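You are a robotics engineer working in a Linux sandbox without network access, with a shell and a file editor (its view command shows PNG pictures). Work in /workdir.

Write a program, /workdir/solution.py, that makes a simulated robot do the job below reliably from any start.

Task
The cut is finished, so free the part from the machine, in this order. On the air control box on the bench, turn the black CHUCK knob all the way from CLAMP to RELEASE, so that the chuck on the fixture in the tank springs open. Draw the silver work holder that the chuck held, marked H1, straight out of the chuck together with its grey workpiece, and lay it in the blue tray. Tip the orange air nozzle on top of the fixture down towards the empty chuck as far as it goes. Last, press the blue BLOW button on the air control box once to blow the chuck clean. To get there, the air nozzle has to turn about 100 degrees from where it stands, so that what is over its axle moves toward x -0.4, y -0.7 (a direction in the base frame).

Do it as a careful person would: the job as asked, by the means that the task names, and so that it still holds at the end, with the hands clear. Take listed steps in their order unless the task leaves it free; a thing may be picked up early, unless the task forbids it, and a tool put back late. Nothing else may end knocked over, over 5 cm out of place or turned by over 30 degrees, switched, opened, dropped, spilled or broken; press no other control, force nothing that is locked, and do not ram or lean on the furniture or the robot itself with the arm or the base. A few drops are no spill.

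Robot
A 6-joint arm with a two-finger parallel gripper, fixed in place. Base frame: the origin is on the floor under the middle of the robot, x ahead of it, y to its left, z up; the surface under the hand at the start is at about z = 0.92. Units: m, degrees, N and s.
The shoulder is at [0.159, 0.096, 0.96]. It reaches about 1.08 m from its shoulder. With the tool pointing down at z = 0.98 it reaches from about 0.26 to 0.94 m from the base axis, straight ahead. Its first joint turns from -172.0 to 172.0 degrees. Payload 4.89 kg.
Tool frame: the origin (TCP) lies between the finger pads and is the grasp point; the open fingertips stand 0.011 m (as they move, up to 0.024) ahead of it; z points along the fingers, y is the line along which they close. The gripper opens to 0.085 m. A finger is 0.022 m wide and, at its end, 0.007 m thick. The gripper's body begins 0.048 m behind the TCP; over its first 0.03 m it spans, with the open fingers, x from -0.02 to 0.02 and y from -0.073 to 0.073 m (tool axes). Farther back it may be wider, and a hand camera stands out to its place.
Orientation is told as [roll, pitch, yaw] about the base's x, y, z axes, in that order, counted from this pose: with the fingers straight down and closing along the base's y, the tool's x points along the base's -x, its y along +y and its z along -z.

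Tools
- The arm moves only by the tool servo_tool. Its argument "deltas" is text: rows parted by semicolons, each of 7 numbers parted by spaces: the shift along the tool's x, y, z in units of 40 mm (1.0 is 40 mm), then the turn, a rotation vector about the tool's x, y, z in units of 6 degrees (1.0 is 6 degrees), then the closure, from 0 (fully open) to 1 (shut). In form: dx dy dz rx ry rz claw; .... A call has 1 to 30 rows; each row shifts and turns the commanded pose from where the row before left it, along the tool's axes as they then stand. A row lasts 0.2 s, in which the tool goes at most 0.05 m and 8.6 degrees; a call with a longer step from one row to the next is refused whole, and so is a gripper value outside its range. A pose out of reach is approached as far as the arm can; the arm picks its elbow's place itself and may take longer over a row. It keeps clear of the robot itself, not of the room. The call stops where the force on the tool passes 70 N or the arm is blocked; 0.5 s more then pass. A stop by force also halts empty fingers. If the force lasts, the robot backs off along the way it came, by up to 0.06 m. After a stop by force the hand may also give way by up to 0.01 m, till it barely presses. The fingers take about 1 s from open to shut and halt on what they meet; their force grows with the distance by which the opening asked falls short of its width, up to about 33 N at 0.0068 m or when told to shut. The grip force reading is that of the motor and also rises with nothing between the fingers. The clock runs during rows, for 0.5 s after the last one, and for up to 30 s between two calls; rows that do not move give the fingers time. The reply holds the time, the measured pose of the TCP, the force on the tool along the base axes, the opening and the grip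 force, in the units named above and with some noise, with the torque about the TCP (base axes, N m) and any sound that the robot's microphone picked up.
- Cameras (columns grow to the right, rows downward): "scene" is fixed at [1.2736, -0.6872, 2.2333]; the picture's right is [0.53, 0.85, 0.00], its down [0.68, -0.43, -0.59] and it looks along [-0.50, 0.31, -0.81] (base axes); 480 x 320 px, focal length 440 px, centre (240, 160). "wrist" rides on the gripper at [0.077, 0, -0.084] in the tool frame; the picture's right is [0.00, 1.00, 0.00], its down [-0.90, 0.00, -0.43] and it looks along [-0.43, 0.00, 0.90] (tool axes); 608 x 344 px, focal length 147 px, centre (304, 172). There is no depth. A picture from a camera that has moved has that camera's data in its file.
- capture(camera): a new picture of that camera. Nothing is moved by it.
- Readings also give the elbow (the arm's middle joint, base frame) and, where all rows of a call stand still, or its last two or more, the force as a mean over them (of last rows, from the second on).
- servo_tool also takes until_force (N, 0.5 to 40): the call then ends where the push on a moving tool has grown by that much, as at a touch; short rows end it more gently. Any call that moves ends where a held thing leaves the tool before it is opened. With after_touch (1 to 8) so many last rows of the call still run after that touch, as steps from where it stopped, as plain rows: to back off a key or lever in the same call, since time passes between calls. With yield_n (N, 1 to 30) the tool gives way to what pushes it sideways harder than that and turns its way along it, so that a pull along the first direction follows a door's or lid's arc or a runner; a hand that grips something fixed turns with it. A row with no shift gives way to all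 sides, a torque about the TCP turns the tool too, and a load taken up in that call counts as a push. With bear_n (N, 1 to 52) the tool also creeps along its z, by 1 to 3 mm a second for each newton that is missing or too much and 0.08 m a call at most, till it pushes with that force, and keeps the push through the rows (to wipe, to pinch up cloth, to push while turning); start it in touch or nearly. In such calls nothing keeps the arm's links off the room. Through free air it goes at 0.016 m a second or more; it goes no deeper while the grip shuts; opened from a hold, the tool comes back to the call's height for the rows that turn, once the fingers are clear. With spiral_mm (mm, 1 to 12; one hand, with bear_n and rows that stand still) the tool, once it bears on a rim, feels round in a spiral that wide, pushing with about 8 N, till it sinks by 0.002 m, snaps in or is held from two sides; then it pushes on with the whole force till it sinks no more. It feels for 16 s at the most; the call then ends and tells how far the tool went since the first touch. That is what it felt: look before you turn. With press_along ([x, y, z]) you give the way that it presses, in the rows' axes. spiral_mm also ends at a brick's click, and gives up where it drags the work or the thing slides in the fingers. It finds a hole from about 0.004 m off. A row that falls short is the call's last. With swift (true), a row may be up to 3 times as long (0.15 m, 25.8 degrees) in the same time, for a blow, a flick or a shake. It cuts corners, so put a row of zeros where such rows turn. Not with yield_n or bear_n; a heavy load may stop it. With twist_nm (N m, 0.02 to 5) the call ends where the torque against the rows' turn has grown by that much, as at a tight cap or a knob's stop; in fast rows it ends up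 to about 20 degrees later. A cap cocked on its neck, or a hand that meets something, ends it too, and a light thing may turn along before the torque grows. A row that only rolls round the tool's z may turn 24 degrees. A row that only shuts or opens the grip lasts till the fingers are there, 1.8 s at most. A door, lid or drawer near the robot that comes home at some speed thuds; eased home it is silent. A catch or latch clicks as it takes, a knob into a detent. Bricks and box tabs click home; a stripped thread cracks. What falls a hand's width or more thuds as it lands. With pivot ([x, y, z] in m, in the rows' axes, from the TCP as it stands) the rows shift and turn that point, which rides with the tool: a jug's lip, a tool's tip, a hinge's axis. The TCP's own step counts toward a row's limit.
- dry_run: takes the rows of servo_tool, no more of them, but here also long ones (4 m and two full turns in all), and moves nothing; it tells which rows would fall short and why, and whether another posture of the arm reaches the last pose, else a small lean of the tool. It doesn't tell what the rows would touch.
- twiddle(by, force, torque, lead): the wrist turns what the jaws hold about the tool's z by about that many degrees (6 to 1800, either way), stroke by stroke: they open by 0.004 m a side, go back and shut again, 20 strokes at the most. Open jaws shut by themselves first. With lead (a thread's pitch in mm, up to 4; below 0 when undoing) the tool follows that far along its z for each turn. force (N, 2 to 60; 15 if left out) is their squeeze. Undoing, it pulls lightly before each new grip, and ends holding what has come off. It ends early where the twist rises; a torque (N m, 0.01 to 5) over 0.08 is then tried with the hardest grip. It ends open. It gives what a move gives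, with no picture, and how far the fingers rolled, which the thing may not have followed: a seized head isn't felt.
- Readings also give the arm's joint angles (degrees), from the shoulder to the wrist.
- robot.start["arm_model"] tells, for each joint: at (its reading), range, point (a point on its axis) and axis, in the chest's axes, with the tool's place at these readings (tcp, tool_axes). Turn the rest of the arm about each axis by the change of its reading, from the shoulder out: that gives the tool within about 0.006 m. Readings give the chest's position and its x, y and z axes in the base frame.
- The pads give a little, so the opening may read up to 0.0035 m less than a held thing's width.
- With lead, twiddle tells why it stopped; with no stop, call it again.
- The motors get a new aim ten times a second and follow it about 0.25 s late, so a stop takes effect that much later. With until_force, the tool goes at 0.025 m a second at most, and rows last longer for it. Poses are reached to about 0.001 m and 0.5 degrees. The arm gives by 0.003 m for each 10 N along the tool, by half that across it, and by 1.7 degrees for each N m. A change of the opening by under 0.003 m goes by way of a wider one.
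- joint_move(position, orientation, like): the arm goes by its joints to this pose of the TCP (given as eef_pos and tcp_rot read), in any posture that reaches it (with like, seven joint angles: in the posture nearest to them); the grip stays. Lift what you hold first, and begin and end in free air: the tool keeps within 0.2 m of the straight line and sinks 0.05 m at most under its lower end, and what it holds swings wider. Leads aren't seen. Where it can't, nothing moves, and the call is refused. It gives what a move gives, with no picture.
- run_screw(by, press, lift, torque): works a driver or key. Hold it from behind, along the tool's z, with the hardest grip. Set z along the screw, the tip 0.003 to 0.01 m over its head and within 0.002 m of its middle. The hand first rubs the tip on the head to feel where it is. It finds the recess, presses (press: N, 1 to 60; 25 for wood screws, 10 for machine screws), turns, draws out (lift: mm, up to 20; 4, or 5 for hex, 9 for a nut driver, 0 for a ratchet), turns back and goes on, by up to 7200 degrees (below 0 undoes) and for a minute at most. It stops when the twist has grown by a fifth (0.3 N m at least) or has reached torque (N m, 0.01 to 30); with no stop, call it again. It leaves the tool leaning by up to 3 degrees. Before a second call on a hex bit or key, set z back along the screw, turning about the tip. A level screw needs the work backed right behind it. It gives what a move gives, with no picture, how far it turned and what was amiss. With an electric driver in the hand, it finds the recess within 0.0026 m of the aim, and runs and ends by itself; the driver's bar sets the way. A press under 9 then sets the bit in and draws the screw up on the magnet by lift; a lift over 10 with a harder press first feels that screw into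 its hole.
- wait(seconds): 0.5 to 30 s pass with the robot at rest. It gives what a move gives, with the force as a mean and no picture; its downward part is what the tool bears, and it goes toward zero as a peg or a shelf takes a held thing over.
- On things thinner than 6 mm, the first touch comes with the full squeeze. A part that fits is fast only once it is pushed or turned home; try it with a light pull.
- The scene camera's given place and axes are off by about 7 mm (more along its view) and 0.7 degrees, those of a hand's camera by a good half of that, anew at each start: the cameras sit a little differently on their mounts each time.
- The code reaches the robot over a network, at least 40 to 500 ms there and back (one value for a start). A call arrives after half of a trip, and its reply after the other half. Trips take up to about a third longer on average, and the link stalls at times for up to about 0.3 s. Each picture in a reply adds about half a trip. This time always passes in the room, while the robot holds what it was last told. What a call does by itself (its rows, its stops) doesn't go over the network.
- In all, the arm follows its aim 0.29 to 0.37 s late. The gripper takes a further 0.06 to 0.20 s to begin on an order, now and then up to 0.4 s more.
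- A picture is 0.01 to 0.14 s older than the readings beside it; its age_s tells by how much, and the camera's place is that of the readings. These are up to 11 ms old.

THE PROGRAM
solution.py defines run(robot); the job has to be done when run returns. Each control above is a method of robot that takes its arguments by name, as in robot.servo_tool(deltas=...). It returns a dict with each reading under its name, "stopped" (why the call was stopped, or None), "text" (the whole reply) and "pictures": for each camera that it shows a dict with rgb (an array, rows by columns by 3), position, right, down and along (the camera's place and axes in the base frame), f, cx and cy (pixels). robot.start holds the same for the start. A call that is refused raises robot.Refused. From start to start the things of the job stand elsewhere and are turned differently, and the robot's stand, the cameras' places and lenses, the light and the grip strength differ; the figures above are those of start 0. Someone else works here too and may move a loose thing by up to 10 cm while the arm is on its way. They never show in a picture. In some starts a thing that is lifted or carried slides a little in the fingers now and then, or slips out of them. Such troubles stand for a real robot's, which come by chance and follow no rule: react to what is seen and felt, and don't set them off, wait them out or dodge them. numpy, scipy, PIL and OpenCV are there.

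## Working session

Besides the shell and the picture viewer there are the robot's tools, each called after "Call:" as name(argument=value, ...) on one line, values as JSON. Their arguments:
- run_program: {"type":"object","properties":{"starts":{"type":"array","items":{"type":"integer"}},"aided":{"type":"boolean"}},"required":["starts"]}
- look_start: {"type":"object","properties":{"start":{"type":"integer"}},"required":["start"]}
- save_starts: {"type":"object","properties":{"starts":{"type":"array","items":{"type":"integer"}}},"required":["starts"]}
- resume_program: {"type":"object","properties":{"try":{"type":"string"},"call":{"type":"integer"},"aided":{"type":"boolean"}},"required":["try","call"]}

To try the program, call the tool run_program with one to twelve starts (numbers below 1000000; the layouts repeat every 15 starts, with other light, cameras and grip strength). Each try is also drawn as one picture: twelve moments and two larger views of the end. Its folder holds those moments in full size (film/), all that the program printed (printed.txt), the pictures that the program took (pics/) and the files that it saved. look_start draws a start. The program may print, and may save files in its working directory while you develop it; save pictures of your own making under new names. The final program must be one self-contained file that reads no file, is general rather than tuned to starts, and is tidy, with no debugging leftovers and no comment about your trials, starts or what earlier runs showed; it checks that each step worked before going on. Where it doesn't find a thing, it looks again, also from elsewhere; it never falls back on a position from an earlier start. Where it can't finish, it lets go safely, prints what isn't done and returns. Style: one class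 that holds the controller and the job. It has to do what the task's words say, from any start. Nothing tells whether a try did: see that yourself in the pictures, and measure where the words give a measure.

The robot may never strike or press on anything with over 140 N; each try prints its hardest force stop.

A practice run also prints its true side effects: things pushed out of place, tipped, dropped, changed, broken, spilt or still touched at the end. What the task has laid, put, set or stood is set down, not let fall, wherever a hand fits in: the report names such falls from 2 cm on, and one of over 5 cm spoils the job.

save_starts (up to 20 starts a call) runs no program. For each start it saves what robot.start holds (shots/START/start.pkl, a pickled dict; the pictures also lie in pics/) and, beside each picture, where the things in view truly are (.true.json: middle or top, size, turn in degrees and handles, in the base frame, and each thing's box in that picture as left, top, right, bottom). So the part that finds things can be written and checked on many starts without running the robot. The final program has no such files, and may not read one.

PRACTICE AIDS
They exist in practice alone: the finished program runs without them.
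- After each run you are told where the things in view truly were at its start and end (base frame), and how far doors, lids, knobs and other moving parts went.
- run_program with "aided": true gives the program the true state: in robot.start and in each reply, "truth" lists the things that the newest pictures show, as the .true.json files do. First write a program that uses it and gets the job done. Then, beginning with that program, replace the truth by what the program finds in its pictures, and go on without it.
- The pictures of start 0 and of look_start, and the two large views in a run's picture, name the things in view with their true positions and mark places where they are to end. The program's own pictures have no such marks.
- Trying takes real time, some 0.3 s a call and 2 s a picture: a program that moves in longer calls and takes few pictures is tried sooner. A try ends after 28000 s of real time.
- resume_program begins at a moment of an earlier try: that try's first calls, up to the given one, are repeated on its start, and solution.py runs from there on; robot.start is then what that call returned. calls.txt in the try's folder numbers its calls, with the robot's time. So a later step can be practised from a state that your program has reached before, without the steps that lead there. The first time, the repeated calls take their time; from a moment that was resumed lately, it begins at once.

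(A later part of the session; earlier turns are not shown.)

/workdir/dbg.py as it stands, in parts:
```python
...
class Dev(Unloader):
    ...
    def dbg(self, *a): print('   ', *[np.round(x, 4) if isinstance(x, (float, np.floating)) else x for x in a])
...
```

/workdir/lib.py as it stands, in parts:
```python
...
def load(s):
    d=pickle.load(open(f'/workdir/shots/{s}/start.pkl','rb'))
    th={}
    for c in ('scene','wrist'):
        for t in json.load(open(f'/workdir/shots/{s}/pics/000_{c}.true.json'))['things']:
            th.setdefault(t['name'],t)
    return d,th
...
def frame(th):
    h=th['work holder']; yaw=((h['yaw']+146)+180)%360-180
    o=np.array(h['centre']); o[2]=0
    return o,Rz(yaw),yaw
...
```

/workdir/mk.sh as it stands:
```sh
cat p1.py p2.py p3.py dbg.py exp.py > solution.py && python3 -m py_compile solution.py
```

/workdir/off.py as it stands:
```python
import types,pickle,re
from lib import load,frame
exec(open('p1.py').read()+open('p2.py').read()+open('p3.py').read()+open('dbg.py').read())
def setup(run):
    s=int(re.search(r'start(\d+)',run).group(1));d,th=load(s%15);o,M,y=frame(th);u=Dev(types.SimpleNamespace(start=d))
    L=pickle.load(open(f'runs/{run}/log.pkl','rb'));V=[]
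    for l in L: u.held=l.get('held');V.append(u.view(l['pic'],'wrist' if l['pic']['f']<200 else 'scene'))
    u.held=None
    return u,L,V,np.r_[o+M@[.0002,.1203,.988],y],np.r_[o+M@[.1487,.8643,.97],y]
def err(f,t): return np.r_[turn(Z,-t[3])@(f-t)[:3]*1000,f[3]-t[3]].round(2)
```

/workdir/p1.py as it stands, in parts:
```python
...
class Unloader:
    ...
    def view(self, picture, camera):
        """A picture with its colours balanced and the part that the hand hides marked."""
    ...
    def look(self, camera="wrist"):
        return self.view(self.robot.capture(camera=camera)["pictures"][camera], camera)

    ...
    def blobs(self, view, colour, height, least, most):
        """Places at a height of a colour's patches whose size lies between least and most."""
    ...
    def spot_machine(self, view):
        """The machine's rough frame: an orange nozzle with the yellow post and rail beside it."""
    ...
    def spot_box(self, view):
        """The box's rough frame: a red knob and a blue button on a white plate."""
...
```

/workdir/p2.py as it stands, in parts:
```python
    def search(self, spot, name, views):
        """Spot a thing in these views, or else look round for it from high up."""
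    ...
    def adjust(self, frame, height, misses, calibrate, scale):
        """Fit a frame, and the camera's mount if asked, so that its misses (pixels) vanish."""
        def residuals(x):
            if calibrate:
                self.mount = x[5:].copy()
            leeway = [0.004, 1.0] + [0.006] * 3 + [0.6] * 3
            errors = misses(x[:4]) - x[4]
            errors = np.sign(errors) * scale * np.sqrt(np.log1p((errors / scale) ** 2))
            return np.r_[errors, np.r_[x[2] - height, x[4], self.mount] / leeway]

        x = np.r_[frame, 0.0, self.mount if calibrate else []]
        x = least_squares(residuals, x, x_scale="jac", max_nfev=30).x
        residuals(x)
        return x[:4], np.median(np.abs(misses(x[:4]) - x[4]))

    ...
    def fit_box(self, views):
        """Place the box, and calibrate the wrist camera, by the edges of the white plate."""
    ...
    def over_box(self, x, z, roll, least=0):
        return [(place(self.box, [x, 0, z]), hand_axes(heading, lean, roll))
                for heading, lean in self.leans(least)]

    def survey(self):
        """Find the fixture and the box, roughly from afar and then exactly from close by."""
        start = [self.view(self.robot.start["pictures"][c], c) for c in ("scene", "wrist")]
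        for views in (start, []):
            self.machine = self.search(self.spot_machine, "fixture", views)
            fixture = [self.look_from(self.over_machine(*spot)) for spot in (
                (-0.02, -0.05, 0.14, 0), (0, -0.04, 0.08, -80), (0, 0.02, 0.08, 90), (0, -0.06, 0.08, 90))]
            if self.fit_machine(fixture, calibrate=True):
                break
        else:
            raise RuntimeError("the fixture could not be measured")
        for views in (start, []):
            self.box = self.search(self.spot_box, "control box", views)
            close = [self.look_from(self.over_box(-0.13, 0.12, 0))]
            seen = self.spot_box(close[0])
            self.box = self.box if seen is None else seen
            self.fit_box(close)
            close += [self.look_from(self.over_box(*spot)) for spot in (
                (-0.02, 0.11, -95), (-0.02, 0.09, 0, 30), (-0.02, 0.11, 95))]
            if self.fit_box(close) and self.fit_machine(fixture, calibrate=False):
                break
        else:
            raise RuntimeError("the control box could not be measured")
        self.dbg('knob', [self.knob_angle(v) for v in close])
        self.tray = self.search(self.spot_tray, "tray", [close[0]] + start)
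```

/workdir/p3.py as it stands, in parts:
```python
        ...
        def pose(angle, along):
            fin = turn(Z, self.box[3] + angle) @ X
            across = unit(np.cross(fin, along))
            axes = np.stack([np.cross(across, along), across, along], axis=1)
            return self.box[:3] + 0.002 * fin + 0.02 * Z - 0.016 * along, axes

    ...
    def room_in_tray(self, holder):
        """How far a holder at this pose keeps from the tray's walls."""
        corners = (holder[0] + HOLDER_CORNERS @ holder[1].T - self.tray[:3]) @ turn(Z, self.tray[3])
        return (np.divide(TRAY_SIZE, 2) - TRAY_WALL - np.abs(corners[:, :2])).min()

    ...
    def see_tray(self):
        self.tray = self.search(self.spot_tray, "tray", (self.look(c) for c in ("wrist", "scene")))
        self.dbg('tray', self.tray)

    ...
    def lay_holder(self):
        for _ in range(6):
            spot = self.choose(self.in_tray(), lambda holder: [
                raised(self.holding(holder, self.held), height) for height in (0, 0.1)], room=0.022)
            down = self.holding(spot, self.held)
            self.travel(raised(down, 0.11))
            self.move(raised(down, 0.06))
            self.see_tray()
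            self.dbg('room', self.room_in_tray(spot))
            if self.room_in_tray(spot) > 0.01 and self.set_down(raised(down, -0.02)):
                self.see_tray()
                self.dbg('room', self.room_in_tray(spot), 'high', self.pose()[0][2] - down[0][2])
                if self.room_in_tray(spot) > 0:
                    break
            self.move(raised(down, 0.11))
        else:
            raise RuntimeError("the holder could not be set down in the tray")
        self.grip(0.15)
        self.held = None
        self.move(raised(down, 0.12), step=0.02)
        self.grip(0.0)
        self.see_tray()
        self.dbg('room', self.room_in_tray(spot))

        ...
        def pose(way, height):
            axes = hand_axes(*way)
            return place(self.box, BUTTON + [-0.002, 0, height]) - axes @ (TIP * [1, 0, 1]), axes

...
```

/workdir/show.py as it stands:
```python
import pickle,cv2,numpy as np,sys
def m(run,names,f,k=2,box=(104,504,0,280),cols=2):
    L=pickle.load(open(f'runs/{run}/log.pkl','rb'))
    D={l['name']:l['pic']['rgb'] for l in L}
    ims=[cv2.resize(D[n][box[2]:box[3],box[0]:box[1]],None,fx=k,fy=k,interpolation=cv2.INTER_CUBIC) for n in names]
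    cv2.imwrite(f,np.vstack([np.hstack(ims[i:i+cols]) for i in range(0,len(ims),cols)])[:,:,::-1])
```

```bash
cd /workdir && sed -n '/  knob [0-9]/,$p' runs/011_start3/trace.txt | cut -c1-175 | sed 's/stopped in row/STOP/; s/the force on the.*//'; python3 -c "
from off import *
from show import m
m('011_start6',['4'],'pics/a.png',k=2,box=(0,608,0,344),cols=1)
u,L,V,tm,tb=setup('011_start6');u.mount=L[4]['mount'];print(L[4]['box'],tb,u.spot_box(V[4]),u.blobs(V[4],'red',.983,.012,.05),u.blobs(V[4],'blue',.982,.007,.035))"
```

```text
    knob 87
85.0 [-2.0, -165.5, 30.0] e [-2.0, 0.4, -3.0] 0.4 lean 7 cl 34 F [0.6, -0.2, -0.3] T [0.02, 0.01, -0.03] w 0.0851 0.1
87.4 [0.6, -165.4, -31.6] e [0.6, 0.5, 0.4] 0.3 lean 7 cl 55 F [0.3, 0.0, -0.4] T [-0.0, -0.01, 0.0] w 0.0851 0.1
90.4 [-0.6, -166.1, -76.7] e [-0.6, -0.2, 0.3] 0.5 lean 7 cl 47 F [0.3, 0.2, 0.5] T [0.01, -0.0, -0.01] w 0.0851 0.0
93.5 [-0.1, -166.4, -76.2] e [-0.1, -0.5, 0.8] 0.3 lean 7 cl 0 F [2.2, 0.3, 1.2] T [0.03, 0.04, -0.1] w 0.0501 25.4
97.7 [-0.9, -235.6, -66.8] e [-0.9, 0.4, 1.2] 0.2 lean 0 cl 37 F [-0.3, -0.3, -7.5] T [0.01, 0.01, -0.02] w 0.0501 25.6
    pic 10
100.7 [0.6, -236.2, 29.0] e [0.6, -0.2, -1.0] 0.3 lean 0 cl 49 F [-0.0, 0.2, -6.3] T [0.04, 0.02, 0.0] w 0.0501 25.4
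110.9 [-65.0, 729.5, 71.0] e [2.0, 0.2, -2.4] 0.3 lean 0 cl 60 F [0.2, 0.3, -7.4] T [0.02, 0.03, 0.0] w 0.0501 25.5
112.7 [-66.4, 729.4, 23.3] e [0.6, 0.1, -0.1] 0.4 lean 0 cl 91 F [0.4, 0.3, -7.5] T [0.03, -0.05, -0.01] w 0.0501 25.7
    pic 11
    tray [  0.5813   0.5122   0.95   -36.    ]
    room 0.0197
117.9 [-67.1, 729.7, -34.3] e [-0.1, 0.4, 22.3] 0.4 lean 0 cl 43 F [0.4, -0.3, -4.2] T [0.03, 0.01, 0.01] w 0.0501 25.7 STOP 18: 
119.7 [-67.0, 729.4, -34.4] e [0.1, -0.3, 2.9] 0.1 lean 0 cl 62 F [-1.0, 2.3, 0.5] T [0.07, -0.02, -0.03] w 0.0501 25.7
    pic 12
    tray [  0.6305   0.4771   0.95   -34.5   ]
    room -0.0381 high 0.0022
122.6 [-66.8, 730.4, 70.5] e [0.2, 1.1, -2.9] 0.2 lean 0 cl 75 F [-0.3, -0.2, -6.2] T [0.07, 0.01, -0.02] w 0.0501 25.4
124.5 [-168.4, -48.2, 90.2] e [-0.6, 0.3, -0.4] 0.2 lean 0 cl 67 F [0.4, -0.2, -7.0] T [0.02, 0.03, 0.01] w 0.0501 25.3
126.3 [-167.0, -48.7, 41.1] e [0.8, -0.2, 0.5] 0.1 lean 0 cl 83 F [0.3, 0.3, -7.5] T [0.02, 0.04, -0.04] w 0.0501 25.6
    pic 13
    tray [  0.5825   0.5092   0.95   -34.5   ]
    room -0.0367
128.8 [-168.2, -49.5, 90.0] e [-0.4, -1.0, -0.6] 0.2 lean 0 cl 67 F [-0.6, -0.5, -6.7] T [0.01, 0.01, -0.01] w 0.0501 26.0
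130.7 [-66.1, 728.0, 74.3] e [1.0, 1.3, 0.9] 0.1 lean 0 cl 72 F [-0.7, 0.4, -7.4] T [0.0, 0.02, -0.03] w 0.0501 26.2
132.5 [-67.8, 727.0, 23.6] e [-0.7, 0.3, 0.2] 0.1 lean 0 cl 92 F [0.4, 0.2, -7.3] T [0.03, 0.03, 0.01] w 0.0501 25.4
    pic 14
    tray [  0.5824   0.511    0.95   -36.    ]
    room 0.0192
137.4 [-67.5, 727.3, -34.3] e [-0.4, 0.6, 22.3] 0.1 lean 0 cl 43 F [0.4, -0.1, -5.1] T [0.04, 0.02, -0.02] w 0.0501 25.6 STOP 17: 
139.2 [-67.6, 727.3, -34.4] e [-0.1, 0.0, 2.9] 0.2 lean 0 cl 62 F [0.1, -0.3, -1.2] T [0.06, -0.1, 0.0] w 0.0501 25.1
    pic 15
    tray [  0.5824   0.5106   0.95   -36.    ]
    room 0.0194 high 0.0022
142.9 [-67.6, 727.4, -34.3] e [-0.1, 0.1, 3.0] 0.3 lean 0 cl 0 F [-0.2, -0.0, -1.0] T [0.0, 0.04, -0.02] w 0.0725 0.1
145.5 [-66.6, 726.2, 80.8] e [0.5, -0.5, -2.6] 0.3 lean 0 cl 73 F [-0.4, -0.1, 0.1] T [0.0, 0.0, -0.01] w 0.0725 0.0
147.4 [-66.5, 726.2, 80.7] e [0.6, -0.5, -2.7] 0.3 lean 0 cl 0 F [-0.3, -0.1, -0.2] T [0.01, -0.01, 0.02] w 0.0852 0.2
    pic 16
    tray [  0.5825   0.5104   0.95   -34.5   ]
    room 0.0203
157.1 [11.4, -1.2, 96.3] e [-3.2, -1.0, -2.3] 0.4 lean 53 cl 48 F [0.1, 0.3, 0.4] T [-0.0, -0.02, -0.01] w 0.0852 0.0
159.8 [11.5, -1.2, 96.4] e [-3.1, -1.0, -2.2] 0.4 lean 53 cl 0 F [-0.1, -0.2, -0.1] T [0.02, -0.0, 0.01] w 0.0002 21.7
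162.1 [15.0, 0.3, 38.0] e [0.4, 0.5, -0.6] 0.2 lean 53 cl 33 F [0.2, 0.2, 0.2] T [0.03, -0.01, 0.0] w 0.0002 21.1
168.2 [-5.3, -35.1, 1.7] e [8.3, -11.0, 8.0] 0.2 lean 53 cl 35 F [1.2, -0.4, 0.5] T [0.0, 0.01, -0.01] w 0.0002 21.3 STOP 26: 
169.8 [-0.3, -36.6, 6.2] e [0.2, -0.2, 0.0] 0.4 lean 53 cl 62 F [0.5, -0.0, -0.3] T [0.05, -0.0, 0.02] w 0.0002 21.0
172.1 [-0.5, -35.8, 76.5] e [-0.0, 0.6, 0.3] 0.5 lean 53 cl 68 F [0.3, 0.2, 0.4] T [0.02, -0.02, 0.05] w 0.0002 21.3
174.8 [-0.5, -35.9, 76.4] e [-0.0, 0.5, 0.2] 0.5 lean 53 cl 0 F [-0.1, -0.1, -0.1] T [-0.02, 0.0, 0.02] w 0.085 0.1
178.3 [9.5, -20.4, 85.4] e [-0.5, -0.4, 0.4] 0.6 lean 0 cl 71 F [-0.2, 0.2, 0.1] T [0.0, 0.01, -0.01] w 0.085 0.1
    pic 17
    nozzle 97 True
187.4 [-11.7, -64.7, 111.9] e [-1.5, 0.3, 3.5] 0.5 lean 25 cl 26 F [0.3, 0.1, 0.0] T [0.01, -0.02, -0.01] w 0.085 0.0
190.2 [-11.7, -64.7, 111.9] e [-1.5, 0.3, 3.5] 0.5 lean 25 cl 0 F [-0.0, -0.0, 0.2] T [0.03, -0.03, 0.0] w 0.0002 20.6
192.6 [-9.3, -64.9, 44.5] e [0.9, 0.1, 0.1] 0.3 lean 25 cl 76 F [0.1, -0.1, 0.1] T [-0.03, 0.02, 0.01] w 0.0002 21.2
197.9 [-8.7, -64.9, 33.1] e [1.5, 0.1, 12.7] 0.5 lean 25 cl 82 F [1.1, 0.2, 2.7] T [0.02, -0.02, 0.0] w 0.0002 16.2 heard: click STOP 22: 
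    button True 0.0053 True
199.9 [-9.5, -66.1, 107.3] e [0.7, -1.1, -1.1] 0.5 lean 25 cl 60 F [-0.3, 0.0, 0.1] T [0.0, 0.0, 0.0] w 0.0002 21.1
202.8 [-9.5, -66.1, 107.3] e [0.7, -1.1, -1.1] 0.4 lean 25 cl 0 F [-0.0, 0.0, 0.1] T [-0.0, -0.01, 0.0] w 0.0854 0.1
206.0 [-84.9, 537.1, 241.6] e [0.9, -0.3, -0.8] 0.3 lean 0 cl 65 F [-1.0, -0.3, 0.6] T [0.02, -0.01, -0.02] w 0.0854 0.1
[0.8416 0.4306 0.97   1.0866] [0.8547 0.4213 0.97   0.    ] [ 0.8521  0.4253  0.97   -0.255 ] [array([0.8532, 0.5087, 0.983 ])] [array([0.8441, 0.3649, 0.982 ]), array([0.8976, 0.529 , 0.982 ])]
```

View /workdir/pics/a.png

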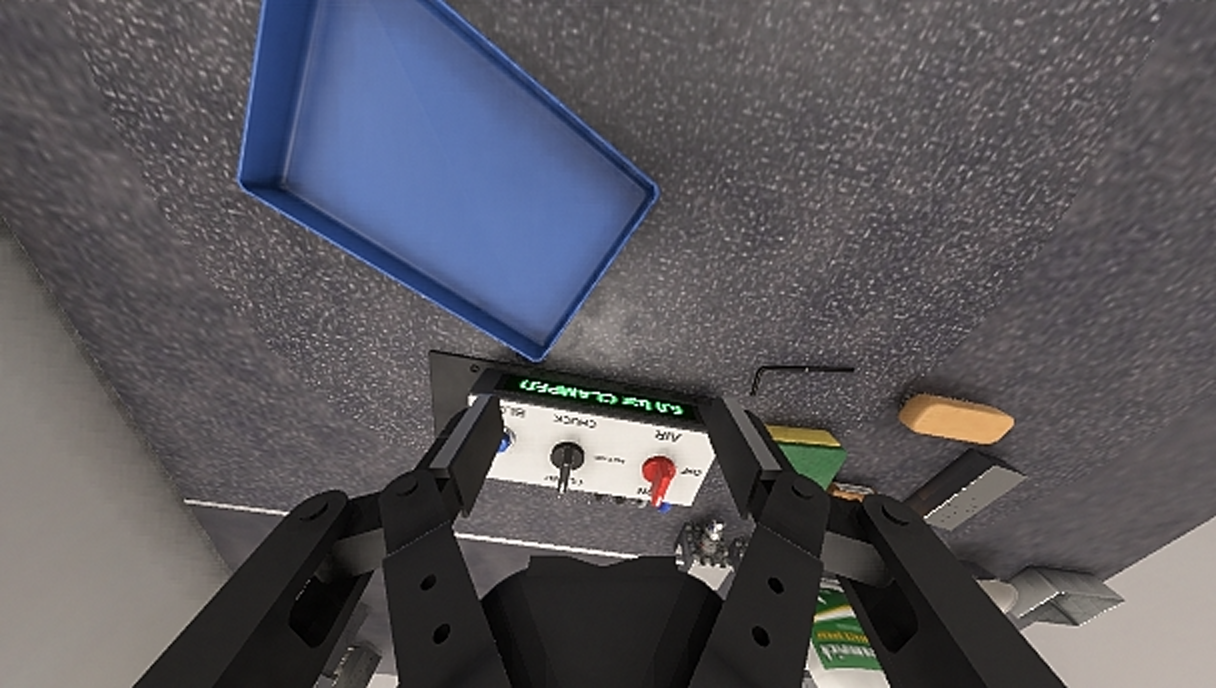

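```bash
cd /workdir && python3 -c "
from off import *
u,L,V,tm,tb=setup('011_start6');u.mount=L[4]['mount'];u.box=u.spot_box(V[4]);u.fit_box([V[4]]);print(u.box,tb)
import json,glob,collections
c=collections.Counter()
for f in glob.glob('shots/*/pics/*.true.json'):
    for t in json.load(open(f))['things']:
        c[t['name'],t.get('now')]+=1
print(c)
for r in ('003_start3','004_start9','005_start9'):
  for l in pickle.load(open(f'runs/{r}/log.pkl','rb')):
    tr=l.get('truth') or []
    tr=tr['things'] if isinstance(tr,dict) else tr
    x=[(t['centre'],t['now']) for t in tr if t['name']=='clamp screw']
    if any(n>1 for _,n in x):print(r,l['name'],x)
from show import m
m('011_start2',['12','13','19','20'],'pics/a.png',k=1,box=(0,608,0,344),cols=2)
m('009_start13',['15','16'],'pics/b.png',k=1,box=(0,608,0,344),cols=2)
cv2.imwrite('pics/a.png',np.vstack([cv2.imread('pics/a.png'),cv2.imread('pics/b.png')]))
"; grep -h "high\|  knob\|nozzle\|button" runs/011_*/trace.txt | sed 's/np.int64//g' | paste -sd' ' | cut -c1-1500
```

```text
[ 0.8556  1.2866  0.9705 -0.0404] [0.8547 0.4213 0.97   0.    ]
Counter({('finished parts tray', None): 188, ('chuck valve', 90.0): 160, ('work holder', None): 160, ('air nozzle', 0.0): 160, ('blow button', -0.0): 116, ('chuck', -0.0): 26, ('metal workpiece', None): 10})
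004_start9 box8 [([0.3, 1.035, 0.963], 180.0)]
    knob [(4), (4), (4), (-4)]     knob 90     room 0.0206 high 0.0013     nozzle 98 True     button True 0.0052 True     knob [(58), (2), (2), (2)]     knob 91     room -0.0385 high 0.0011     room -0.038 high 0.0012     room 0.0175 high 0.001     nozzle 96 True     button True 0.0049 True     knob [(0), (3), (0), (-2)]     knob 87     room -0.0381 high 0.0022     room 0.0194 high 0.0022     nozzle 97 True     button True 0.0053 True     knob [(-1), (-4), (0), (-1)]     knob 92     room 0.0187 high 0.0015     nozzle 96 True     button True 0.0058 True     knob [(21), (5), (3), (-2)]     knob 93     room 0.0126 high -0.0001     nozzle 97 True     button True 0.005 True     knob [(4), (5), (3), (-1)]     knob 90     room 0.0184 high 0.0085     nozzle 98 True     button True 0.0053 True
```

View /workdir/pics/a.png

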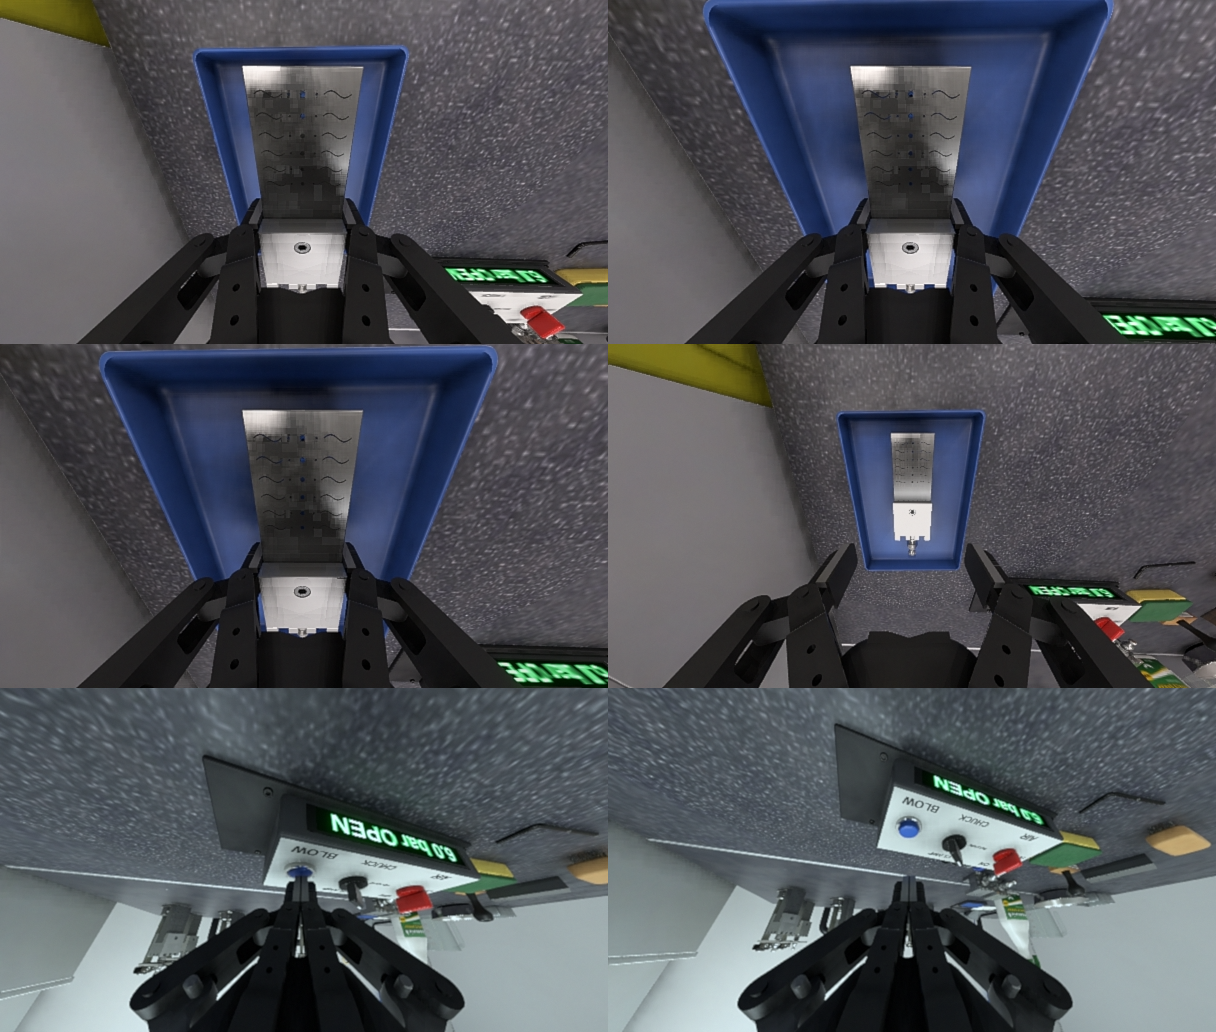

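```bash
cd /workdir && python3 - <<'E'
s=open('p2.py').read()
s=s.replace('''            leeway = [0.004, 1.0] + [0.006] * 3 + [0.6] * 3
''','''            leeway = [0.03, 0.03, 0.002, 5.0, 1.0] + [0.006] * 3 + [0.6] * 3
''')
s=s.replace('''np.r_[x[2] - height, x[4], self.mount] / leeway]''','''np.r_[x[:4] - guess, x[4], self.mount] / leeway]''')
s=s.replace('''        x = np.r_[frame, 0.0, self.mount if calibrate else []]''','''        guess = np.r_[frame[:2], height, frame[3]]
        x = np.r_[frame, 0.0, self.mount if calibrate else []]''')
s=s.replace("self.over_box(-0.13, 0.12, 0))]","self.over_box(-0.1, 0.12, 0, 25))]")
open('p2.py','w').write(s)
s=open('p3.py').read()
s=s.replace('''                self.see_tray()
                self.dbg('room', self.room_in_tray(spot), 'high', self.pose()[0][2] - down[0][2])
                if self.room_in_tray(spot) > 0:
                    break
''','''                self.dbg('high', self.pose()[0][2] - down[0][2]); self.look()
                if self.pose()[0][2] - down[0][2] < 0.02:
                    break
''')
open('p3.py','w').write(s)
E
sh mk.sh
```

```text
(no output)
```

Call:
run_program(starts=[6,8,9,10,11,12,13,14])

```text
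start 6: the program ran to its end; ended at 173 s after 72 calls; force stops 0; side effects: none; picture: runs/012_start6/film.png
truly, at the start (base frame, m): chuck valve middle [0.856, 0.421, 0.982], turned to 90.0 degrees (shut 0.0, open 90.0); work holder middle [0.706, -0.443, 0.915], turned -146.0 degrees; finished parts tray top [0.65, 0.308, 0.923], turned -115.0 degrees; air nozzle middle [0.713, -0.329, 0.994], turned to 0.0 degrees (shut 0.0, open 100.0); blow button middle [0.847, 0.356, 0.977], slid to -0.0 (shut 0.0, open 0.005)
truly, at the end (base frame, m): chuck valve middle [0.855, 0.422, 0.982], turned to -0.0 degrees (shut 0.0, open 90.0); work holder middle [0.636, 0.273, 0.949], turned 66.0 degrees; finished parts tray top [0.65, 0.308, 0.923], turned -115.0 degrees; air nozzle middle [0.703, -0.331, 0.981], turned to 100.0 degrees (shut 0.0, open 100.0); blow button middle [0.847, 0.356, 0.977], slid to -0.0 (shut 0.0, open 0.005); metal workpiece middle [0.667, 0.343, 0.949], turned 66.0 degrees; finished parts tray middle [0.65, 0.308, 0.935], turned -115.0 degrees; top drawer middle [0.633, 0.282, 0.801], slid to 0.0 (shut 0.0, open 0.42); air supply valve middle [0.856, 0.509, 0.982], turned to 90.0 degrees (shut 0.0, open 90.0)
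truly, parts that move: chuck valve turns from 0 (shut) to 90 (open) degrees: 90 at the start, -0 to 90 on the way, -0 at the end; air nozzle turns from 0 (shut) to 100 (open) degrees: 0 at the start, 0 to 100 on the way, 100 at the end; blow button slides from 0 (shut) to 5 (open) mm: -0 at the start, -0 to 4.5 on the way, -0 at the end; chuck turns from 0 (shut) to 360 (open) degrees: -0 at the start, -0 to -0 on the way, -0 at the end; clamp screw turns from 0 (shut) to 180 (open) degrees: 0 at the start, 0 to 180 on the way, 0 at the end; air supply valve turns from 0 (shut) to 90 (open) degrees: 90 at the start, 90 to 90 on the way, 90 at the end; tank door slides from 0 (shut) to 270 (open) mm: 270 at the start, 270 to 270 on the way, 270 at the end; top drawer slides from 0 (shut) to 420 (open) mm: 0 at the start, 0 to 0 on the way, 0 at the end
OK

start 8: the program ran to its end; ended at 174 s after 66 calls; force stops 0; side effects: none; picture: runs/012_start8/film.png
truly, at the start (base frame, m): chuck valve middle [1.044, -0.095, 0.982], turned to 90.0 degrees (shut 0.0, open 90.0); work holder middle [0.327, -0.6, 0.915], turned 169.0 degrees; finished parts tray top [0.631, -0.229, 0.923], turned -43.0 degrees; air nozzle middle [0.413, -0.525, 0.994], turned to 0.0 degrees (shut 0.0, open 100.0); blow button middle [0.992, -0.135, 0.977], slid to -0.0 (shut 0.0, open 0.005)
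truly, at the end (base frame, m): chuck valve middle [1.044, -0.093, 0.982], turned to -0.0 degrees (shut 0.0, open 90.0); work holder middle [0.66, -0.247, 0.949], turned 137.0 degrees; finished parts tray top [0.631, -0.229, 0.923], turned -43.0 degrees; air nozzle middle [0.405, -0.518, 0.981], turned to 100.0 degrees (shut 0.0, open 100.0); blow button middle [0.992, -0.135, 0.977], slid to -0.0 (shut 0.0, open 0.005); metal workpiece middle [0.603, -0.195, 0.949], turned 137.0 degrees; finished parts tray middle [0.631, -0.229, 0.935], turned -43.0 degrees
truly, parts that move: chuck valve turns from 0 (shut) to 90 (open) degrees: 90 at the start, -0 to 90 on the way, -0 at the end; air nozzle turns from 0 (shut) to 100 (open) degrees: 0 at the start, 0 to 100 on the way, 100 at the end; blow button slides from 0 (shut) to 5 (open) mm: -0 at the start, -0 to 4.7 on the way, -0 at the end; chuck turns from 0 (shut) to 360 (open) degrees: -0 at the start, -0 to -0 on the way, -0 at the end; clamp screw turns from 0 (shut) to 180 (open) degrees: 0 at the start, 0 to 0 on the way, 0 at the end; air supply valve turns from 0 (shut) to 90 (open) degrees: 90 at the start, 90 to 90 on the way, 90 at the end; tank door slides from 0 (shut) to 270 (open) mm: 270 at the start, 270 to 270 on the way, 270 at the end
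OK

start 9: the program ran to its end; ended at 184 s after 69 calls; force stops 0; side effects: none; picture: runs/012_start9/film.png
truly, at the start (base frame, m): chuck valve middle [0.307, 0.762, 0.982], turned to 90.0 degrees (shut 0.0, open 90.0); work holder middle [0.812, 0.045, 0.915], turned -101.0 degrees; finished parts tray top [0.148, 0.511, 0.923], turned -111.0 degrees; air nozzle middle [0.737, 0.13, 0.994], turned to 0.0 degrees (shut 0.0, open 100.0); blow button middle [0.347, 0.709, 0.977], slid to -0.0 (shut 0.0, open 0.005)
truly, at the end (base frame, m): chuck valve middle [0.306, 0.762, 0.982], turned to -0.0 degrees (shut 0.0, open 90.0); work holder middle [0.163, 0.546, 0.949], turned -111.0 degrees; finished parts tray top [0.149, 0.511, 0.923], turned -111.0 degrees; air nozzle middle [0.731, 0.122, 0.981], turned to 100.0 degrees (shut 0.0, open 100.0); blow button middle [0.347, 0.709, 0.977], slid to -0.0 (shut 0.0, open 0.005); metal workpiece middle [0.135, 0.474, 0.949], turned -111.0 degrees; finished parts tray middle [0.149, 0.511, 0.935], turned -111.0 degrees; air supply valve middle [0.245, 0.824, 0.982], turned to 90.0 degrees (shut 0.0, open 90.0)
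truly, parts that move: chuck valve turns from 0 (shut) to 90 (open) degrees: 90 at the start, -0 to 90 on the way, -0 at the end; air nozzle turns from 0 (shut) to 100 (open) degrees: 0 at the start, 0 to 100 on the way, 100 at the end; blow button slides from 0 (shut) to 5 (open) mm: -0 at the start, -0 to 4.7 on the way, -0 at the end; chuck turns from 0 (shut) to 360 (open) degrees: -0 at the start, -0 to -0 on the way, 0 at the end; clamp screw turns from 0 (shut) to 180 (open) degrees: 0 at the start, 0 to 0 on the way, -0 at the end; air supply valve turns from 0 (shut) to 90 (open) degrees: 90 at the start, 90 to 90 on the way, 90 at the end; tank door slides from 0 (shut) to 270 (open) mm: 270 at the start, 270 to 270 on the way, 270 at the end
OK

start 10: the program ran to its end; ended at 177 s after 71 calls; force stops 0; side effects: none; picture: runs/012_start10/film.png
truly, at the start (base frame, m): chuck valve middle [0.903, -0.166, 0.982], turned to 90.0 degrees (shut 0.0, open 90.0); work holder middle [0.186, -0.671, 0.915], turned 169.0 degrees; finished parts tray top [0.721, -0.034, 0.923], turned 162.0 degrees; air nozzle middle [0.272, -0.595, 0.994], turned to 0.0 degrees (shut 0.0, open 100.0); blow button middle [0.851, -0.205, 0.977], slid to -0.0 (shut 0.0, open 0.005)
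truly, at the end (base frame, m): chuck valve middle [0.903, -0.164, 0.982], turned to -0.0 degrees (shut 0.0, open 90.0); work holder middle [0.756, -0.048, 0.949], turned 162.0 degrees; finished parts tray top [0.721, -0.034, 0.923], turned 162.0 degrees; air nozzle middle [0.263, -0.589, 0.981], turned to 100.0 degrees (shut 0.0, open 100.0); blow button middle [0.851, -0.205, 0.977], slid to -0.0 (shut 0.0, open 0.005); metal workpiece middle [0.683, -0.023, 0.949], turned 162.0 degrees; finished parts tray middle [0.721, -0.034, 0.935], turned 162.0 degrees; air supply valve middle [0.965, -0.104, 0.982], turned to 90.0 degrees (shut 0.0, open 90.0)
truly, parts that move: chuck valve turns from 0 (shut) to 90 (open) degrees: 90 at the start, -0 to 90 on the way, -0 at the end; air nozzle turns from 0 (shut) to 100 (open) degrees: 0 at the start, 0 to 100 on the way, 100 at the end; blow button slides from 0 (shut) to 5 (open) mm: -0 at the start, -0 to 4.5 on the way, -0 at the end; chuck turns from 0 (shut) to 360 (open) degrees: -0 at the start, -0 to -0 on the way, 0 at the end; clamp screw turns from 0 (shut) to 180 (open) degrees: 0 at the start, 0 to 180 on the way, 0 at the end; air supply valve turns from 0 (shut) to 90 (open) degrees: 90 at the start, 90 to 90 on the way, 90 at the end; tank door slides from 0 (shut) to 270 (open) mm: 270 at the start, 270 to 270 on the way, 270 at the end
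OK

start 11: the program ran to its end; ended at 175 s after 67 calls; force stops 0; side effects: none; picture: runs/012_start11/film.png
truly, at the start (base frame, m): chuck valve middle [0.856, 0.421, 0.982], turned to 90.0 degrees (shut 0.0, open 90.0); work holder middle [0.706, -0.443, 0.915], turned -146.0 degrees; finished parts tray top [0.614, 0.288, 0.923], turned 117.0 degrees; air nozzle middle [0.713, -0.329, 0.994], turned to 0.0 degrees (shut 0.0, open 100.0); finished parts tray middle [0.614, 0.288, 0.935], turned 117.0 degrees
truly, at the end (base frame, m): chuck valve middle [0.855, 0.422, 0.982], turned to -0.0 degrees (shut 0.0, open 90.0); work holder middle [0.604, 0.332, 0.949], turned -63.0 degrees; finished parts tray top [0.614, 0.288, 0.923], turned 117.0 degrees; air nozzle middle [0.703, -0.331, 0.981], turned to 100.0 degrees (shut 0.0, open 100.0); blow button middle [0.847, 0.356, 0.977], slid to -0.0 (shut 0.0, open 0.005); metal workpiece middle [0.638, 0.262, 0.949], turned -63.0 degrees; finished parts tray middle [0.614, 0.288, 0.935], turned 117.0 degrees; top drawer middle [0.633, 0.282, 0.801], slid to 0.0 (shut 0.0, open 0.42); air supply valve middle [0.856, 0.509, 0.982], turned to 90.0 degrees (shut 0.0, open 90.0)
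truly, parts that move: chuck valve turns from 0 (shut) to 90 (open) degrees: 90 at the start, -0 to 90 on the way, -0 at the end; air nozzle turns from 0 (shut) to 100 (open) degrees: 0 at the start, 0 to 100 on the way, 100 at the end; chuck turns from 0 (shut) to 360 (open) degrees: -0 at the start, -0 to -0 on the way, -0 at the end; clamp screw turns from 0 (shut) to 180 (open) degrees: 0 at the start, 0 to 180 on the way, 0 at the end; air supply valve turns from 0 (shut) to 90 (open) degrees: 90 at the start, 90 to 90 on the way, 90 at the end; top drawer slides from 0 (shut) to 420 (open) mm: 0 at the start, 0 to 0 on the way, 0 at the end; blow button slides from 0 (shut) to 5 (open) mm: -0 at the start, -0 to -0 on the way, -0 at the end; tank door slides from 0 (shut) to 270 (open) mm: 270 at the start, 270 to 270 on the way, 270 at the end
OK

start 12: the program ran to its end; ended at 71 s after 36 calls; force stops 0; side effects: holder is still touched; picture: runs/012_start12/film.png
truly, at the start (base frame, m): chuck valve middle [0.024, 0.974, 0.982], turned to 90.0 degrees (shut 0.0, open 90.0); work holder middle [0.53, 0.257, 0.915], turned -101.0 degrees; finished parts tray top [-0.027, 0.718, 0.923], turned 42.0 degrees; air nozzle middle [0.454, 0.342, 0.994], turned to 0.0 degrees (shut 0.0, open 100.0); blow button middle [0.064, 0.921, 0.977], slid to -0.0 (shut 0.0, open 0.005)
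truly, at the end (base frame, m): chuck valve middle [0.022, 0.974, 0.982], turned to -0.0 degrees (shut 0.0, open 90.0); work holder middle [0.532, 0.255, 0.913], turned -49.0 degrees; finished parts tray top [-0.027, 0.718, 0.923], turned 42.0 degrees; air nozzle middle [0.454, 0.342, 0.994], turned to 0.0 degrees (shut 0.0, open 100.0); blow button middle [0.064, 0.921, 0.977], slid to -0.0 (shut 0.0, open 0.005); clamp screw middle [0.56, 0.226, 0.926], turned to -0.0 degrees (shut 0.0, open 180.0); metal workpiece middle [0.586, 0.2, 0.903], turned -49.0 degrees; chuck middle [0.499, 0.287, 0.915], turned to 0.0 degrees (shut 0.0, open 360.0)
truly, parts that move: chuck valve turns from 0 (shut) to 90 (open) degrees: 90 at the start, -0 to 90 on the way, -0 at the end; air nozzle turns from 0 (shut) to 100 (open) degrees: 0 at the start, 0 to 0 on the way, 0 at the end; blow button slides from 0 (shut) to 5 (open) mm: -0 at the start, -0 to -0 on the way, -0 at the end; air supply valve turns from 0 (shut) to 90 (open) degrees: 90 at the start, 90 to 90 on the way, 90 at the end; top drawer slides from 0 (shut) to 420 (open) mm: 0 at the start, 0 to 0 on the way, 0 at the end; chuck turns from 0 (shut) to 360 (open) degrees: -0 at the start, -0 to -0 on the way, 0 at the end; clamp screw turns from 0 (shut) to 180 (open) degrees: 0 at the start, 0 to 0 on the way, -0 at the end
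FAILED something is in the way of the fingers at the holder
 cl 23 F [0.2, -0.0, 0.1] T [-0.0, -0.03, 0.0] w 0.0853 0.1
    pic 9
    knob 88
64.5 [0.4, -167.0, 32.8] e [0.4, -1.0, -0.2] 0.2 lean 21 cl 37 F [-0.0, -0.4, -0.5] T [0.0, 0.0, 0.02] w 0.0853 0.0
66.8 [-0.2, -165.1, -30.5] e [-0.2, 0.9, 1.5] 0.2 lean 21 cl 40 F [0.2, -0.4, -0.1] T [0.02, -0.03, 0.03] w 0.0853 0.0
68.2 [0.3, -166.4, -31.4] e [0.3, -0.5, 0.6] 0.3 lean 21 cl 40 F [-0.2, 0.2, -0.1] T [0.02, 0.02, 0.02] w 0.0853 0.1
70.0 [0.3, -166.7, -42.4] e [0.3, -0.7, 34.6] 0.7 lean 21 cl 29 F [0.1, 0.6, 3.0] T [0.03, 0.13, -0.01] w 0.0853 0.4 stopped in row 5: the force on the tool changed by as much as was asked; the commanded pose now lies on the row's line, as far along as the tool got

    pic 10
    pic 11

start 13: the program ran to its end; ended at 170 s after 71 calls; force stops 0; side effects: none; picture: runs/012_start13/film.png
truly, at the start (base frame, m): chuck valve middle [0.806, 0.671, 0.982], turned to 90.0 degrees (shut 0.0, open 90.0); work holder middle [0.656, -0.193, 0.915], turned -146.0 degrees; finished parts tray top [0.559, 0.404, 0.923], turned 99.0 degrees; air nozzle middle [0.663, -0.079, 0.994], turned to 0.0 degrees (shut 0.0, open 100.0); blow button middle [0.797, 0.606, 0.977], slid to -0.0 (shut 0.0, open 0.005)
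truly, at the end (base frame, m): chuck valve middle [0.805, 0.672, 0.982], turned to -0.0 degrees (shut 0.0, open 90.0); work holder middle [0.569, 0.447, 0.949], turned -79.0 degrees; finished parts tray top [0.559, 0.404, 0.923], turned 99.0 degrees; air nozzle middle [0.653, -0.081, 0.981], turned to 100.0 degrees (shut 0.0, open 100.0); blow button middle [0.797, 0.606, 0.977], slid to -0.0 (shut 0.0, open 0.005); metal workpiece middle [0.582, 0.371, 0.949], turned -79.0 degrees; finished parts tray middle [0.559, 0.404, 0.935], turned 99.0 degrees
truly, parts that move: chuck valve turns from 0 (shut) to 90 (open) degrees: 90 at the start, -0 to 90 on the way, -0 at the end; air nozzle turns from 0 (shut) to 100 (open) degrees: 0 at the start, 0 to 100 on the way, 100 at the end; blow button slides from 0 (shut) to 5 (open) mm: -0 at the start, -0 to 4.5 on the way, -0 at the end; chuck turns from 0 (shut) to 360 (open) degrees: -0 at the start, -0 to -0 on the way, -0 at the end; clamp screw turns from 0 (shut) to 180 (open) degrees: 0 at the start, 0 to 0 on the way, 0 at the end; air supply valve turns from 0 (shut) to 90 (open) degrees: 90 at the start, 90 to 90 on the way, 90 at the end; tank door slides from 0 (shut) to 270 (open) mm: 270 at the start, 270 to 270 on the way, 270 at the end
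OK

start 14: the program ran to its end; ended at 169 s after 74 calls; force stops 0; side effects: none; picture: runs/012_start14/film.png
truly, at the start (base frame, m): chuck valve middle [1.045, -0.095, 0.982], turned to 90.0 degrees (shut 0.0, open 90.0); work holder middle [0.327, -0.6, 0.915], turned 169.0 degrees; finished parts tray top [0.783, 0.073, 0.923], turned 106.0 degrees; air nozzle middle [0.413, -0.525, 0.994], turned to 0.0 degrees (shut 0.0, open 100.0); blow button middle [0.992, -0.134, 0.977], slid to -0.0 (shut 0.0, open 0.005)
truly, at the end (base frame, m): chuck valve middle [1.045, -0.093, 0.982], turned to 0.0 degrees (shut 0.0, open 90.0); work holder middle [0.773, 0.105, 0.949], turned -73.0 degrees; finished parts tray top [0.783, 0.073, 0.923], turned 106.0 degrees; air nozzle middle [0.405, -0.518, 0.981], turned to 100.0 degrees (shut 0.0, open 100.0); blow button middle [0.992, -0.134, 0.977], slid to -0.0 (shut 0.0, open 0.005); metal workpiece middle [0.795, 0.031, 0.949], turned -73.0 degrees; finished parts tray middle [0.783, 0.073, 0.935], turned 106.0 degrees
truly, parts that move: chuck valve turns from 0 (shut) to 90 (open) degrees: 90 at the start, -0 to 90 on the way, 0 at the end; air nozzle turns from 0 (shut) to 100 (open) degrees: 0 at the start, 0 to 100 on the way, 100 at the end; blow button slides from 0 (shut) to 5 (open) mm: -0 at the start, -0 to 4.4 on the way, -0 at the end; chuck turns from 0 (shut) to 360 (open) degrees: -0 at the start, -0 to -0 on the way, 0 at the end; clamp screw turns from 0 (shut) to 180 (open) degrees: 0 at the start, 0 to 0 on the way, 0 at the end; air supply valve turns from 0 (shut) to 90 (open) degrees: 90 at the start, 90 to 90 on the way, 90 at the end; tank door slides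 from 0 (shut) to 270 (open) mm: 270 at the start, 270 to 270 on the way, 270 at the end
OK
```

View /workdir/runs/012_start12/film.png

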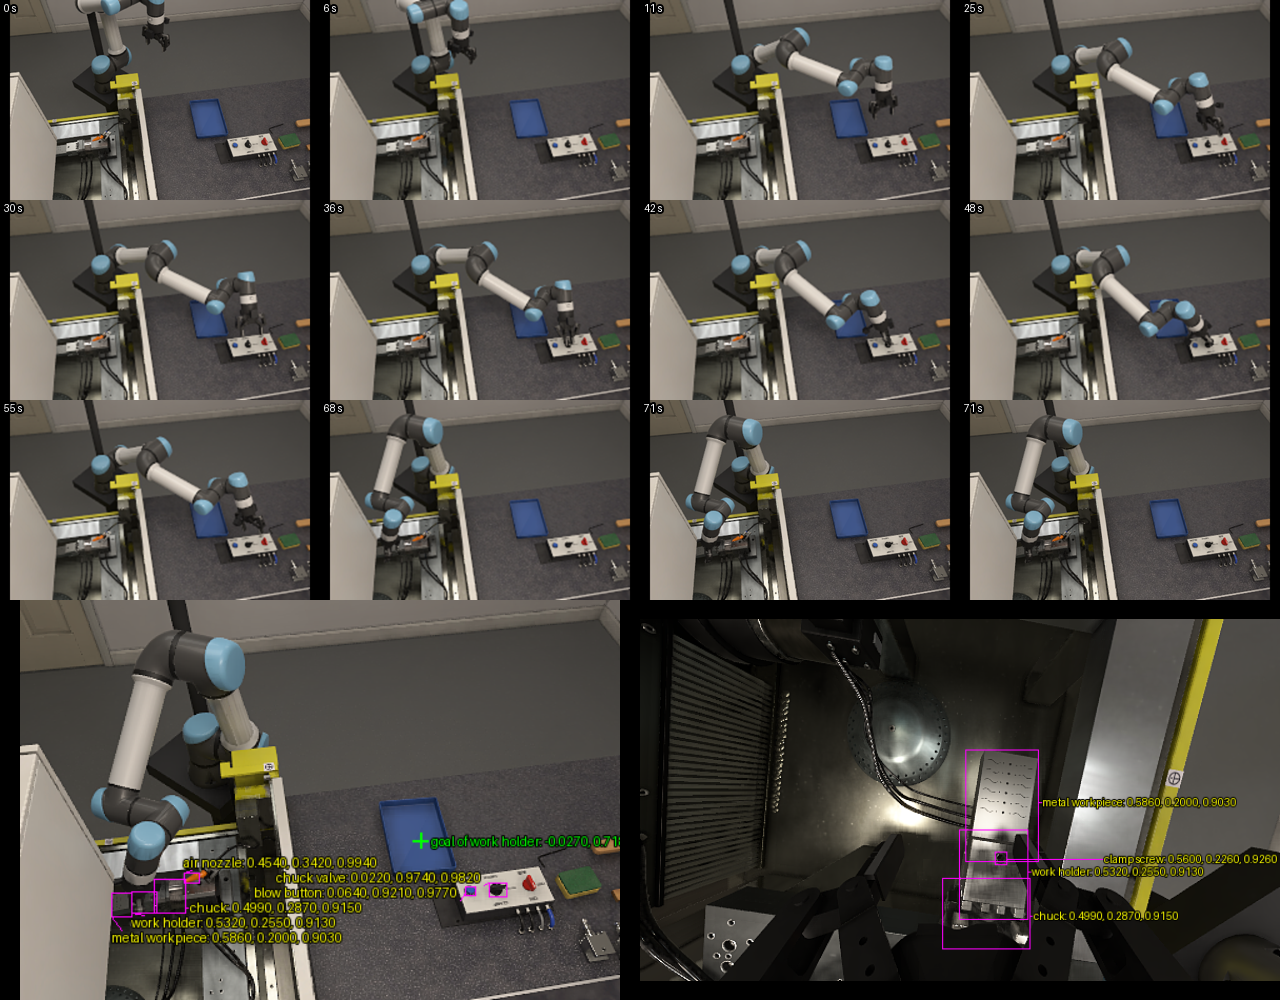

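```bash
cd /workdir && cat > rep.py <<'E'
import sys,glob,re
from off import *
for d in sorted(glob.glob(f'runs/{sys.argv[1]}*'),key=lambda d:(d[:8],int(d.split('start')[1]))):
    s=int(d.split('start')[1]);_,th=load(s%15);o,M,y=frame(th)
    t=open(d+'/trace.txt').read()
    m=re.search(r'FIT (.*)',t);out=[d[5:]]
    if m:
        v=[np.array(x.split(),float) for x in re.findall(r'\[(.*?)\]',m.group(1))]
        out+=[err(v[0],np.r_[o+M@[.0002,.1203,.988],y]).round(1),err(v[1],np.r_[o+M@[.1487,.8643,.97],y]).round(1)]
    out+=[x.strip() for x in re.findall(r'    (?:high|knob -?\d|nozzle|button|lying|hold ).*',t)]
    out+=set(re.findall(r'heard: (?!click)\w+|leant on|hardest press[^N]*N|left the \w+',t))
    out+=['mincl',min(int(x) for x in re.findall(r' cl (-?\d+)',t) if x!='0')]
    print(*out)
E
python3 rep.py 012; grep -h "box \|machine " runs/012_start12/trace.txt
```

```text
012_start6 [-0.6  1.3 -1.2  0.2] [-0.2  0.4  0.3  0.1] knob 88 high 0.0061 nozzle 98 True button True 0.0057 True mincl 12
012_start8 [-0.3  1.  -0.9 -0. ] [-0.1 -0.1 -0.3 -0.1] knob 90 high 0.0042 nozzle 98 True button True 0.0053 True mincl 10
012_start9 [-0.8  0.7 -0.6  0.1] [-0.1 -0.3 -0.3  0. ] knob 91 high 0.0087 nozzle 98 True button True 0.0051 True leant on mincl 15
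012_start10 [-0.5  1.  -1.3 -0. ] [ 0.2 -0.  -0.1 -0.2] knob 90 high 0.0098 nozzle 98 True button True 0.0052 True mincl 16
012_start11 [-0.2  0.8 -0.3 -0. ] [ 0.  -0.4  0.7 -0.1] knob 90 high 0.0059 nozzle 97 True button True 0.0057 True mincl 15
012_start12 [ 6.  -3.7 -0.3  9.7] [-1.3  0.7  0.1  0. ] knob 88 mincl 19
012_start13 [-0.7  0.9 -2.   0.2] [ 0.9  0.2 -1.5  0.2] knob 91 high 0.0096 nozzle 98 True button True 0.0038 True mincl 16
012_start14 [-1.   1.5  0.   0.2] [-0.9  0.2  0.3 -0. ] knob 91 high 0.0044 nozzle 98 True button True 0.0054 True mincl 14
    machine 0.2888 45.8511 0.0116 0.0
    box 0.1029 [40, 36, 26, 18]
    box 0.0787 [40, 36, 26, 18, 27, 40, 36, 40, 40, 40, 36, 40, 31, 5, 40, 40]
    machine 0.3174 47.7682 0.0139 0.0
```

```bash
cd /workdir && head -12 runs/012_start12/trace.txt | cut -c1-170; grep -B6 -A3 "leant" runs/012_start9/trace.txt | cut -c1-260; python3 -c "
from off import *
from show import m
u,L,V,tm,tb=setup('012_start12');print(L[0]['machine'],tm)
m('012_start12',['0','1','2','3'],'pics/a.png',k=1,box=(0,608,0,344),cols=2)
d,_=load(12)
for c in ('scene','wrist'): print(u.spot_machine(u.view(d['pictures'][c],c)))
"; ls runs/012_start12/pics | head -3
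```

```text
1.5 [-235.1, 270.0, 291.9] e [-215.1, 320.0, 151.9] 34.6 lean 0 cl 98 F [-0.6, -0.8, 0.3] T [-0.04, -0.02, -0.03] w 0.0852 0.1 out of reach, approached as far as the arm 
    pic 0
2.9 [-235.1, 270.0, 291.9] e [-235.1, 310.0, 211.9] 45.4 lean 0 cl 80 F [-0.9, 0.8, -0.5] T [0.01, -0.01, 0.01] w 0.0852 0.1 out of reach, approached as far as the arm ca
    pic 1
4.3 [-235.1, 270.0, 291.9] e [-235.1, 250.0, 211.9] 124.6 lean 0 cl 80 F [-0.4, -0.0, 0.5] T [0.01, -0.01, -0.03] w 0.0852 0.0 out of reach, approached as far as the arm 
    pic 2
5.7 [-235.1, 270.0, 291.9] e [-235.1, 330.0, 211.9] 124.6 lean 0 cl 80 F [-0.3, -0.2, -0.2] T [0.03, -0.03, -0.03] w 0.0852 0.1 out of reach, approached as far as the arm
    pic 3
    machine 0.2888 45.8511 0.0116 0.0
11.0 [-99.1, 2.3, 123.4] e [0.9, 2.3, 3.4] 0.3 lean 25 cl 28 F [0.5, 0.5, 0.3] T [-0.01, -0.05, 0.0] w 0.0852 0.2
    pic 4
    box 0.1029 [40, 36, 26, 18]
    pic 14
    tray [ 0.1487  0.511   0.95   69.    ]
    room 0.0199
132.7 [12.7, -0.4, 97.9] e [-1.9, -0.1, -0.8] 0.3 lean 53 cl 48 F [0.3, 0.2, -0.2] T [0.01, -0.01, -0.01] w 0.0852 0.1
135.6 [12.7, -0.4, 97.9] e [-1.9, -0.1, -0.8] 0.3 lean 53 cl 0 F [-0.1, 0.0, -0.1] T [-0.01, 0.03, 0.01] w 0.0001 16.8
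137.8 [13.5, -0.7, 37.6] e [-1.2, -0.4, -1.1] 0.2 lean 53 cl 15 F [-0.2, -0.2, -0.4] T [-0.02, 0.02, 0.01] w 0.0001 16.3
139.4 [15.1, -0.9, 39.8] e [0.4, -0.6, 1.1] 0.4 lean 53 cl 15 F [-0.2, -0.5, 0.2] T [0.01, 0.01, 0.02] w 0.0001 16.1 the forearm leant on something, up to 19 N
141.0 [14.5, 0.5, 38.1] e [-0.1, 0.8, -0.6] 0.3 lean 53 cl 15 F [0.1, 0.1, 0.1] T [-0.01, 0.02, -0.02] w 0.0001 16.5 the forearm leant on something, up to 20 N
147.0 [-4.4, -34.7, 1.3] e [9.3, -10.5, 7.5] 0.3 lean 53 cl 16 F [1.1, -0.4, 0.1] T [0.0, 0.01, -0.02] w 0.0001 16.5 stopped in row 26: the force on the tool changed by as much as was asked; the commanded pose now lies on the row's line, as far along as the to
148.7 [-0.1, -36.7, 6.8] e [0.4, -0.2, 0.6] 0.3 lean 53 cl 46 F [0.0, -0.2, 0.2] T [0.01, -0.04, 0.02] w 0.0001 16.6
150.7 [-0.3, -36.3, 75.5] e [0.2, 0.2, -0.7] 0.5 lean 53 cl 62 F [-0.1, -0.2, 0.2] T [-0.02, 0.02, -0.02] w 0.0001 16.7
[ 0.448   0.3237  0.988  42.    ] [ 0.4451  0.3422  0.988  45.    ]
[ 0.448   0.3237  0.988  42.    ]
[ 0.471   0.3397  0.988  42.    ]
000_scene.json
000_scene.png
000_wrist.json
```

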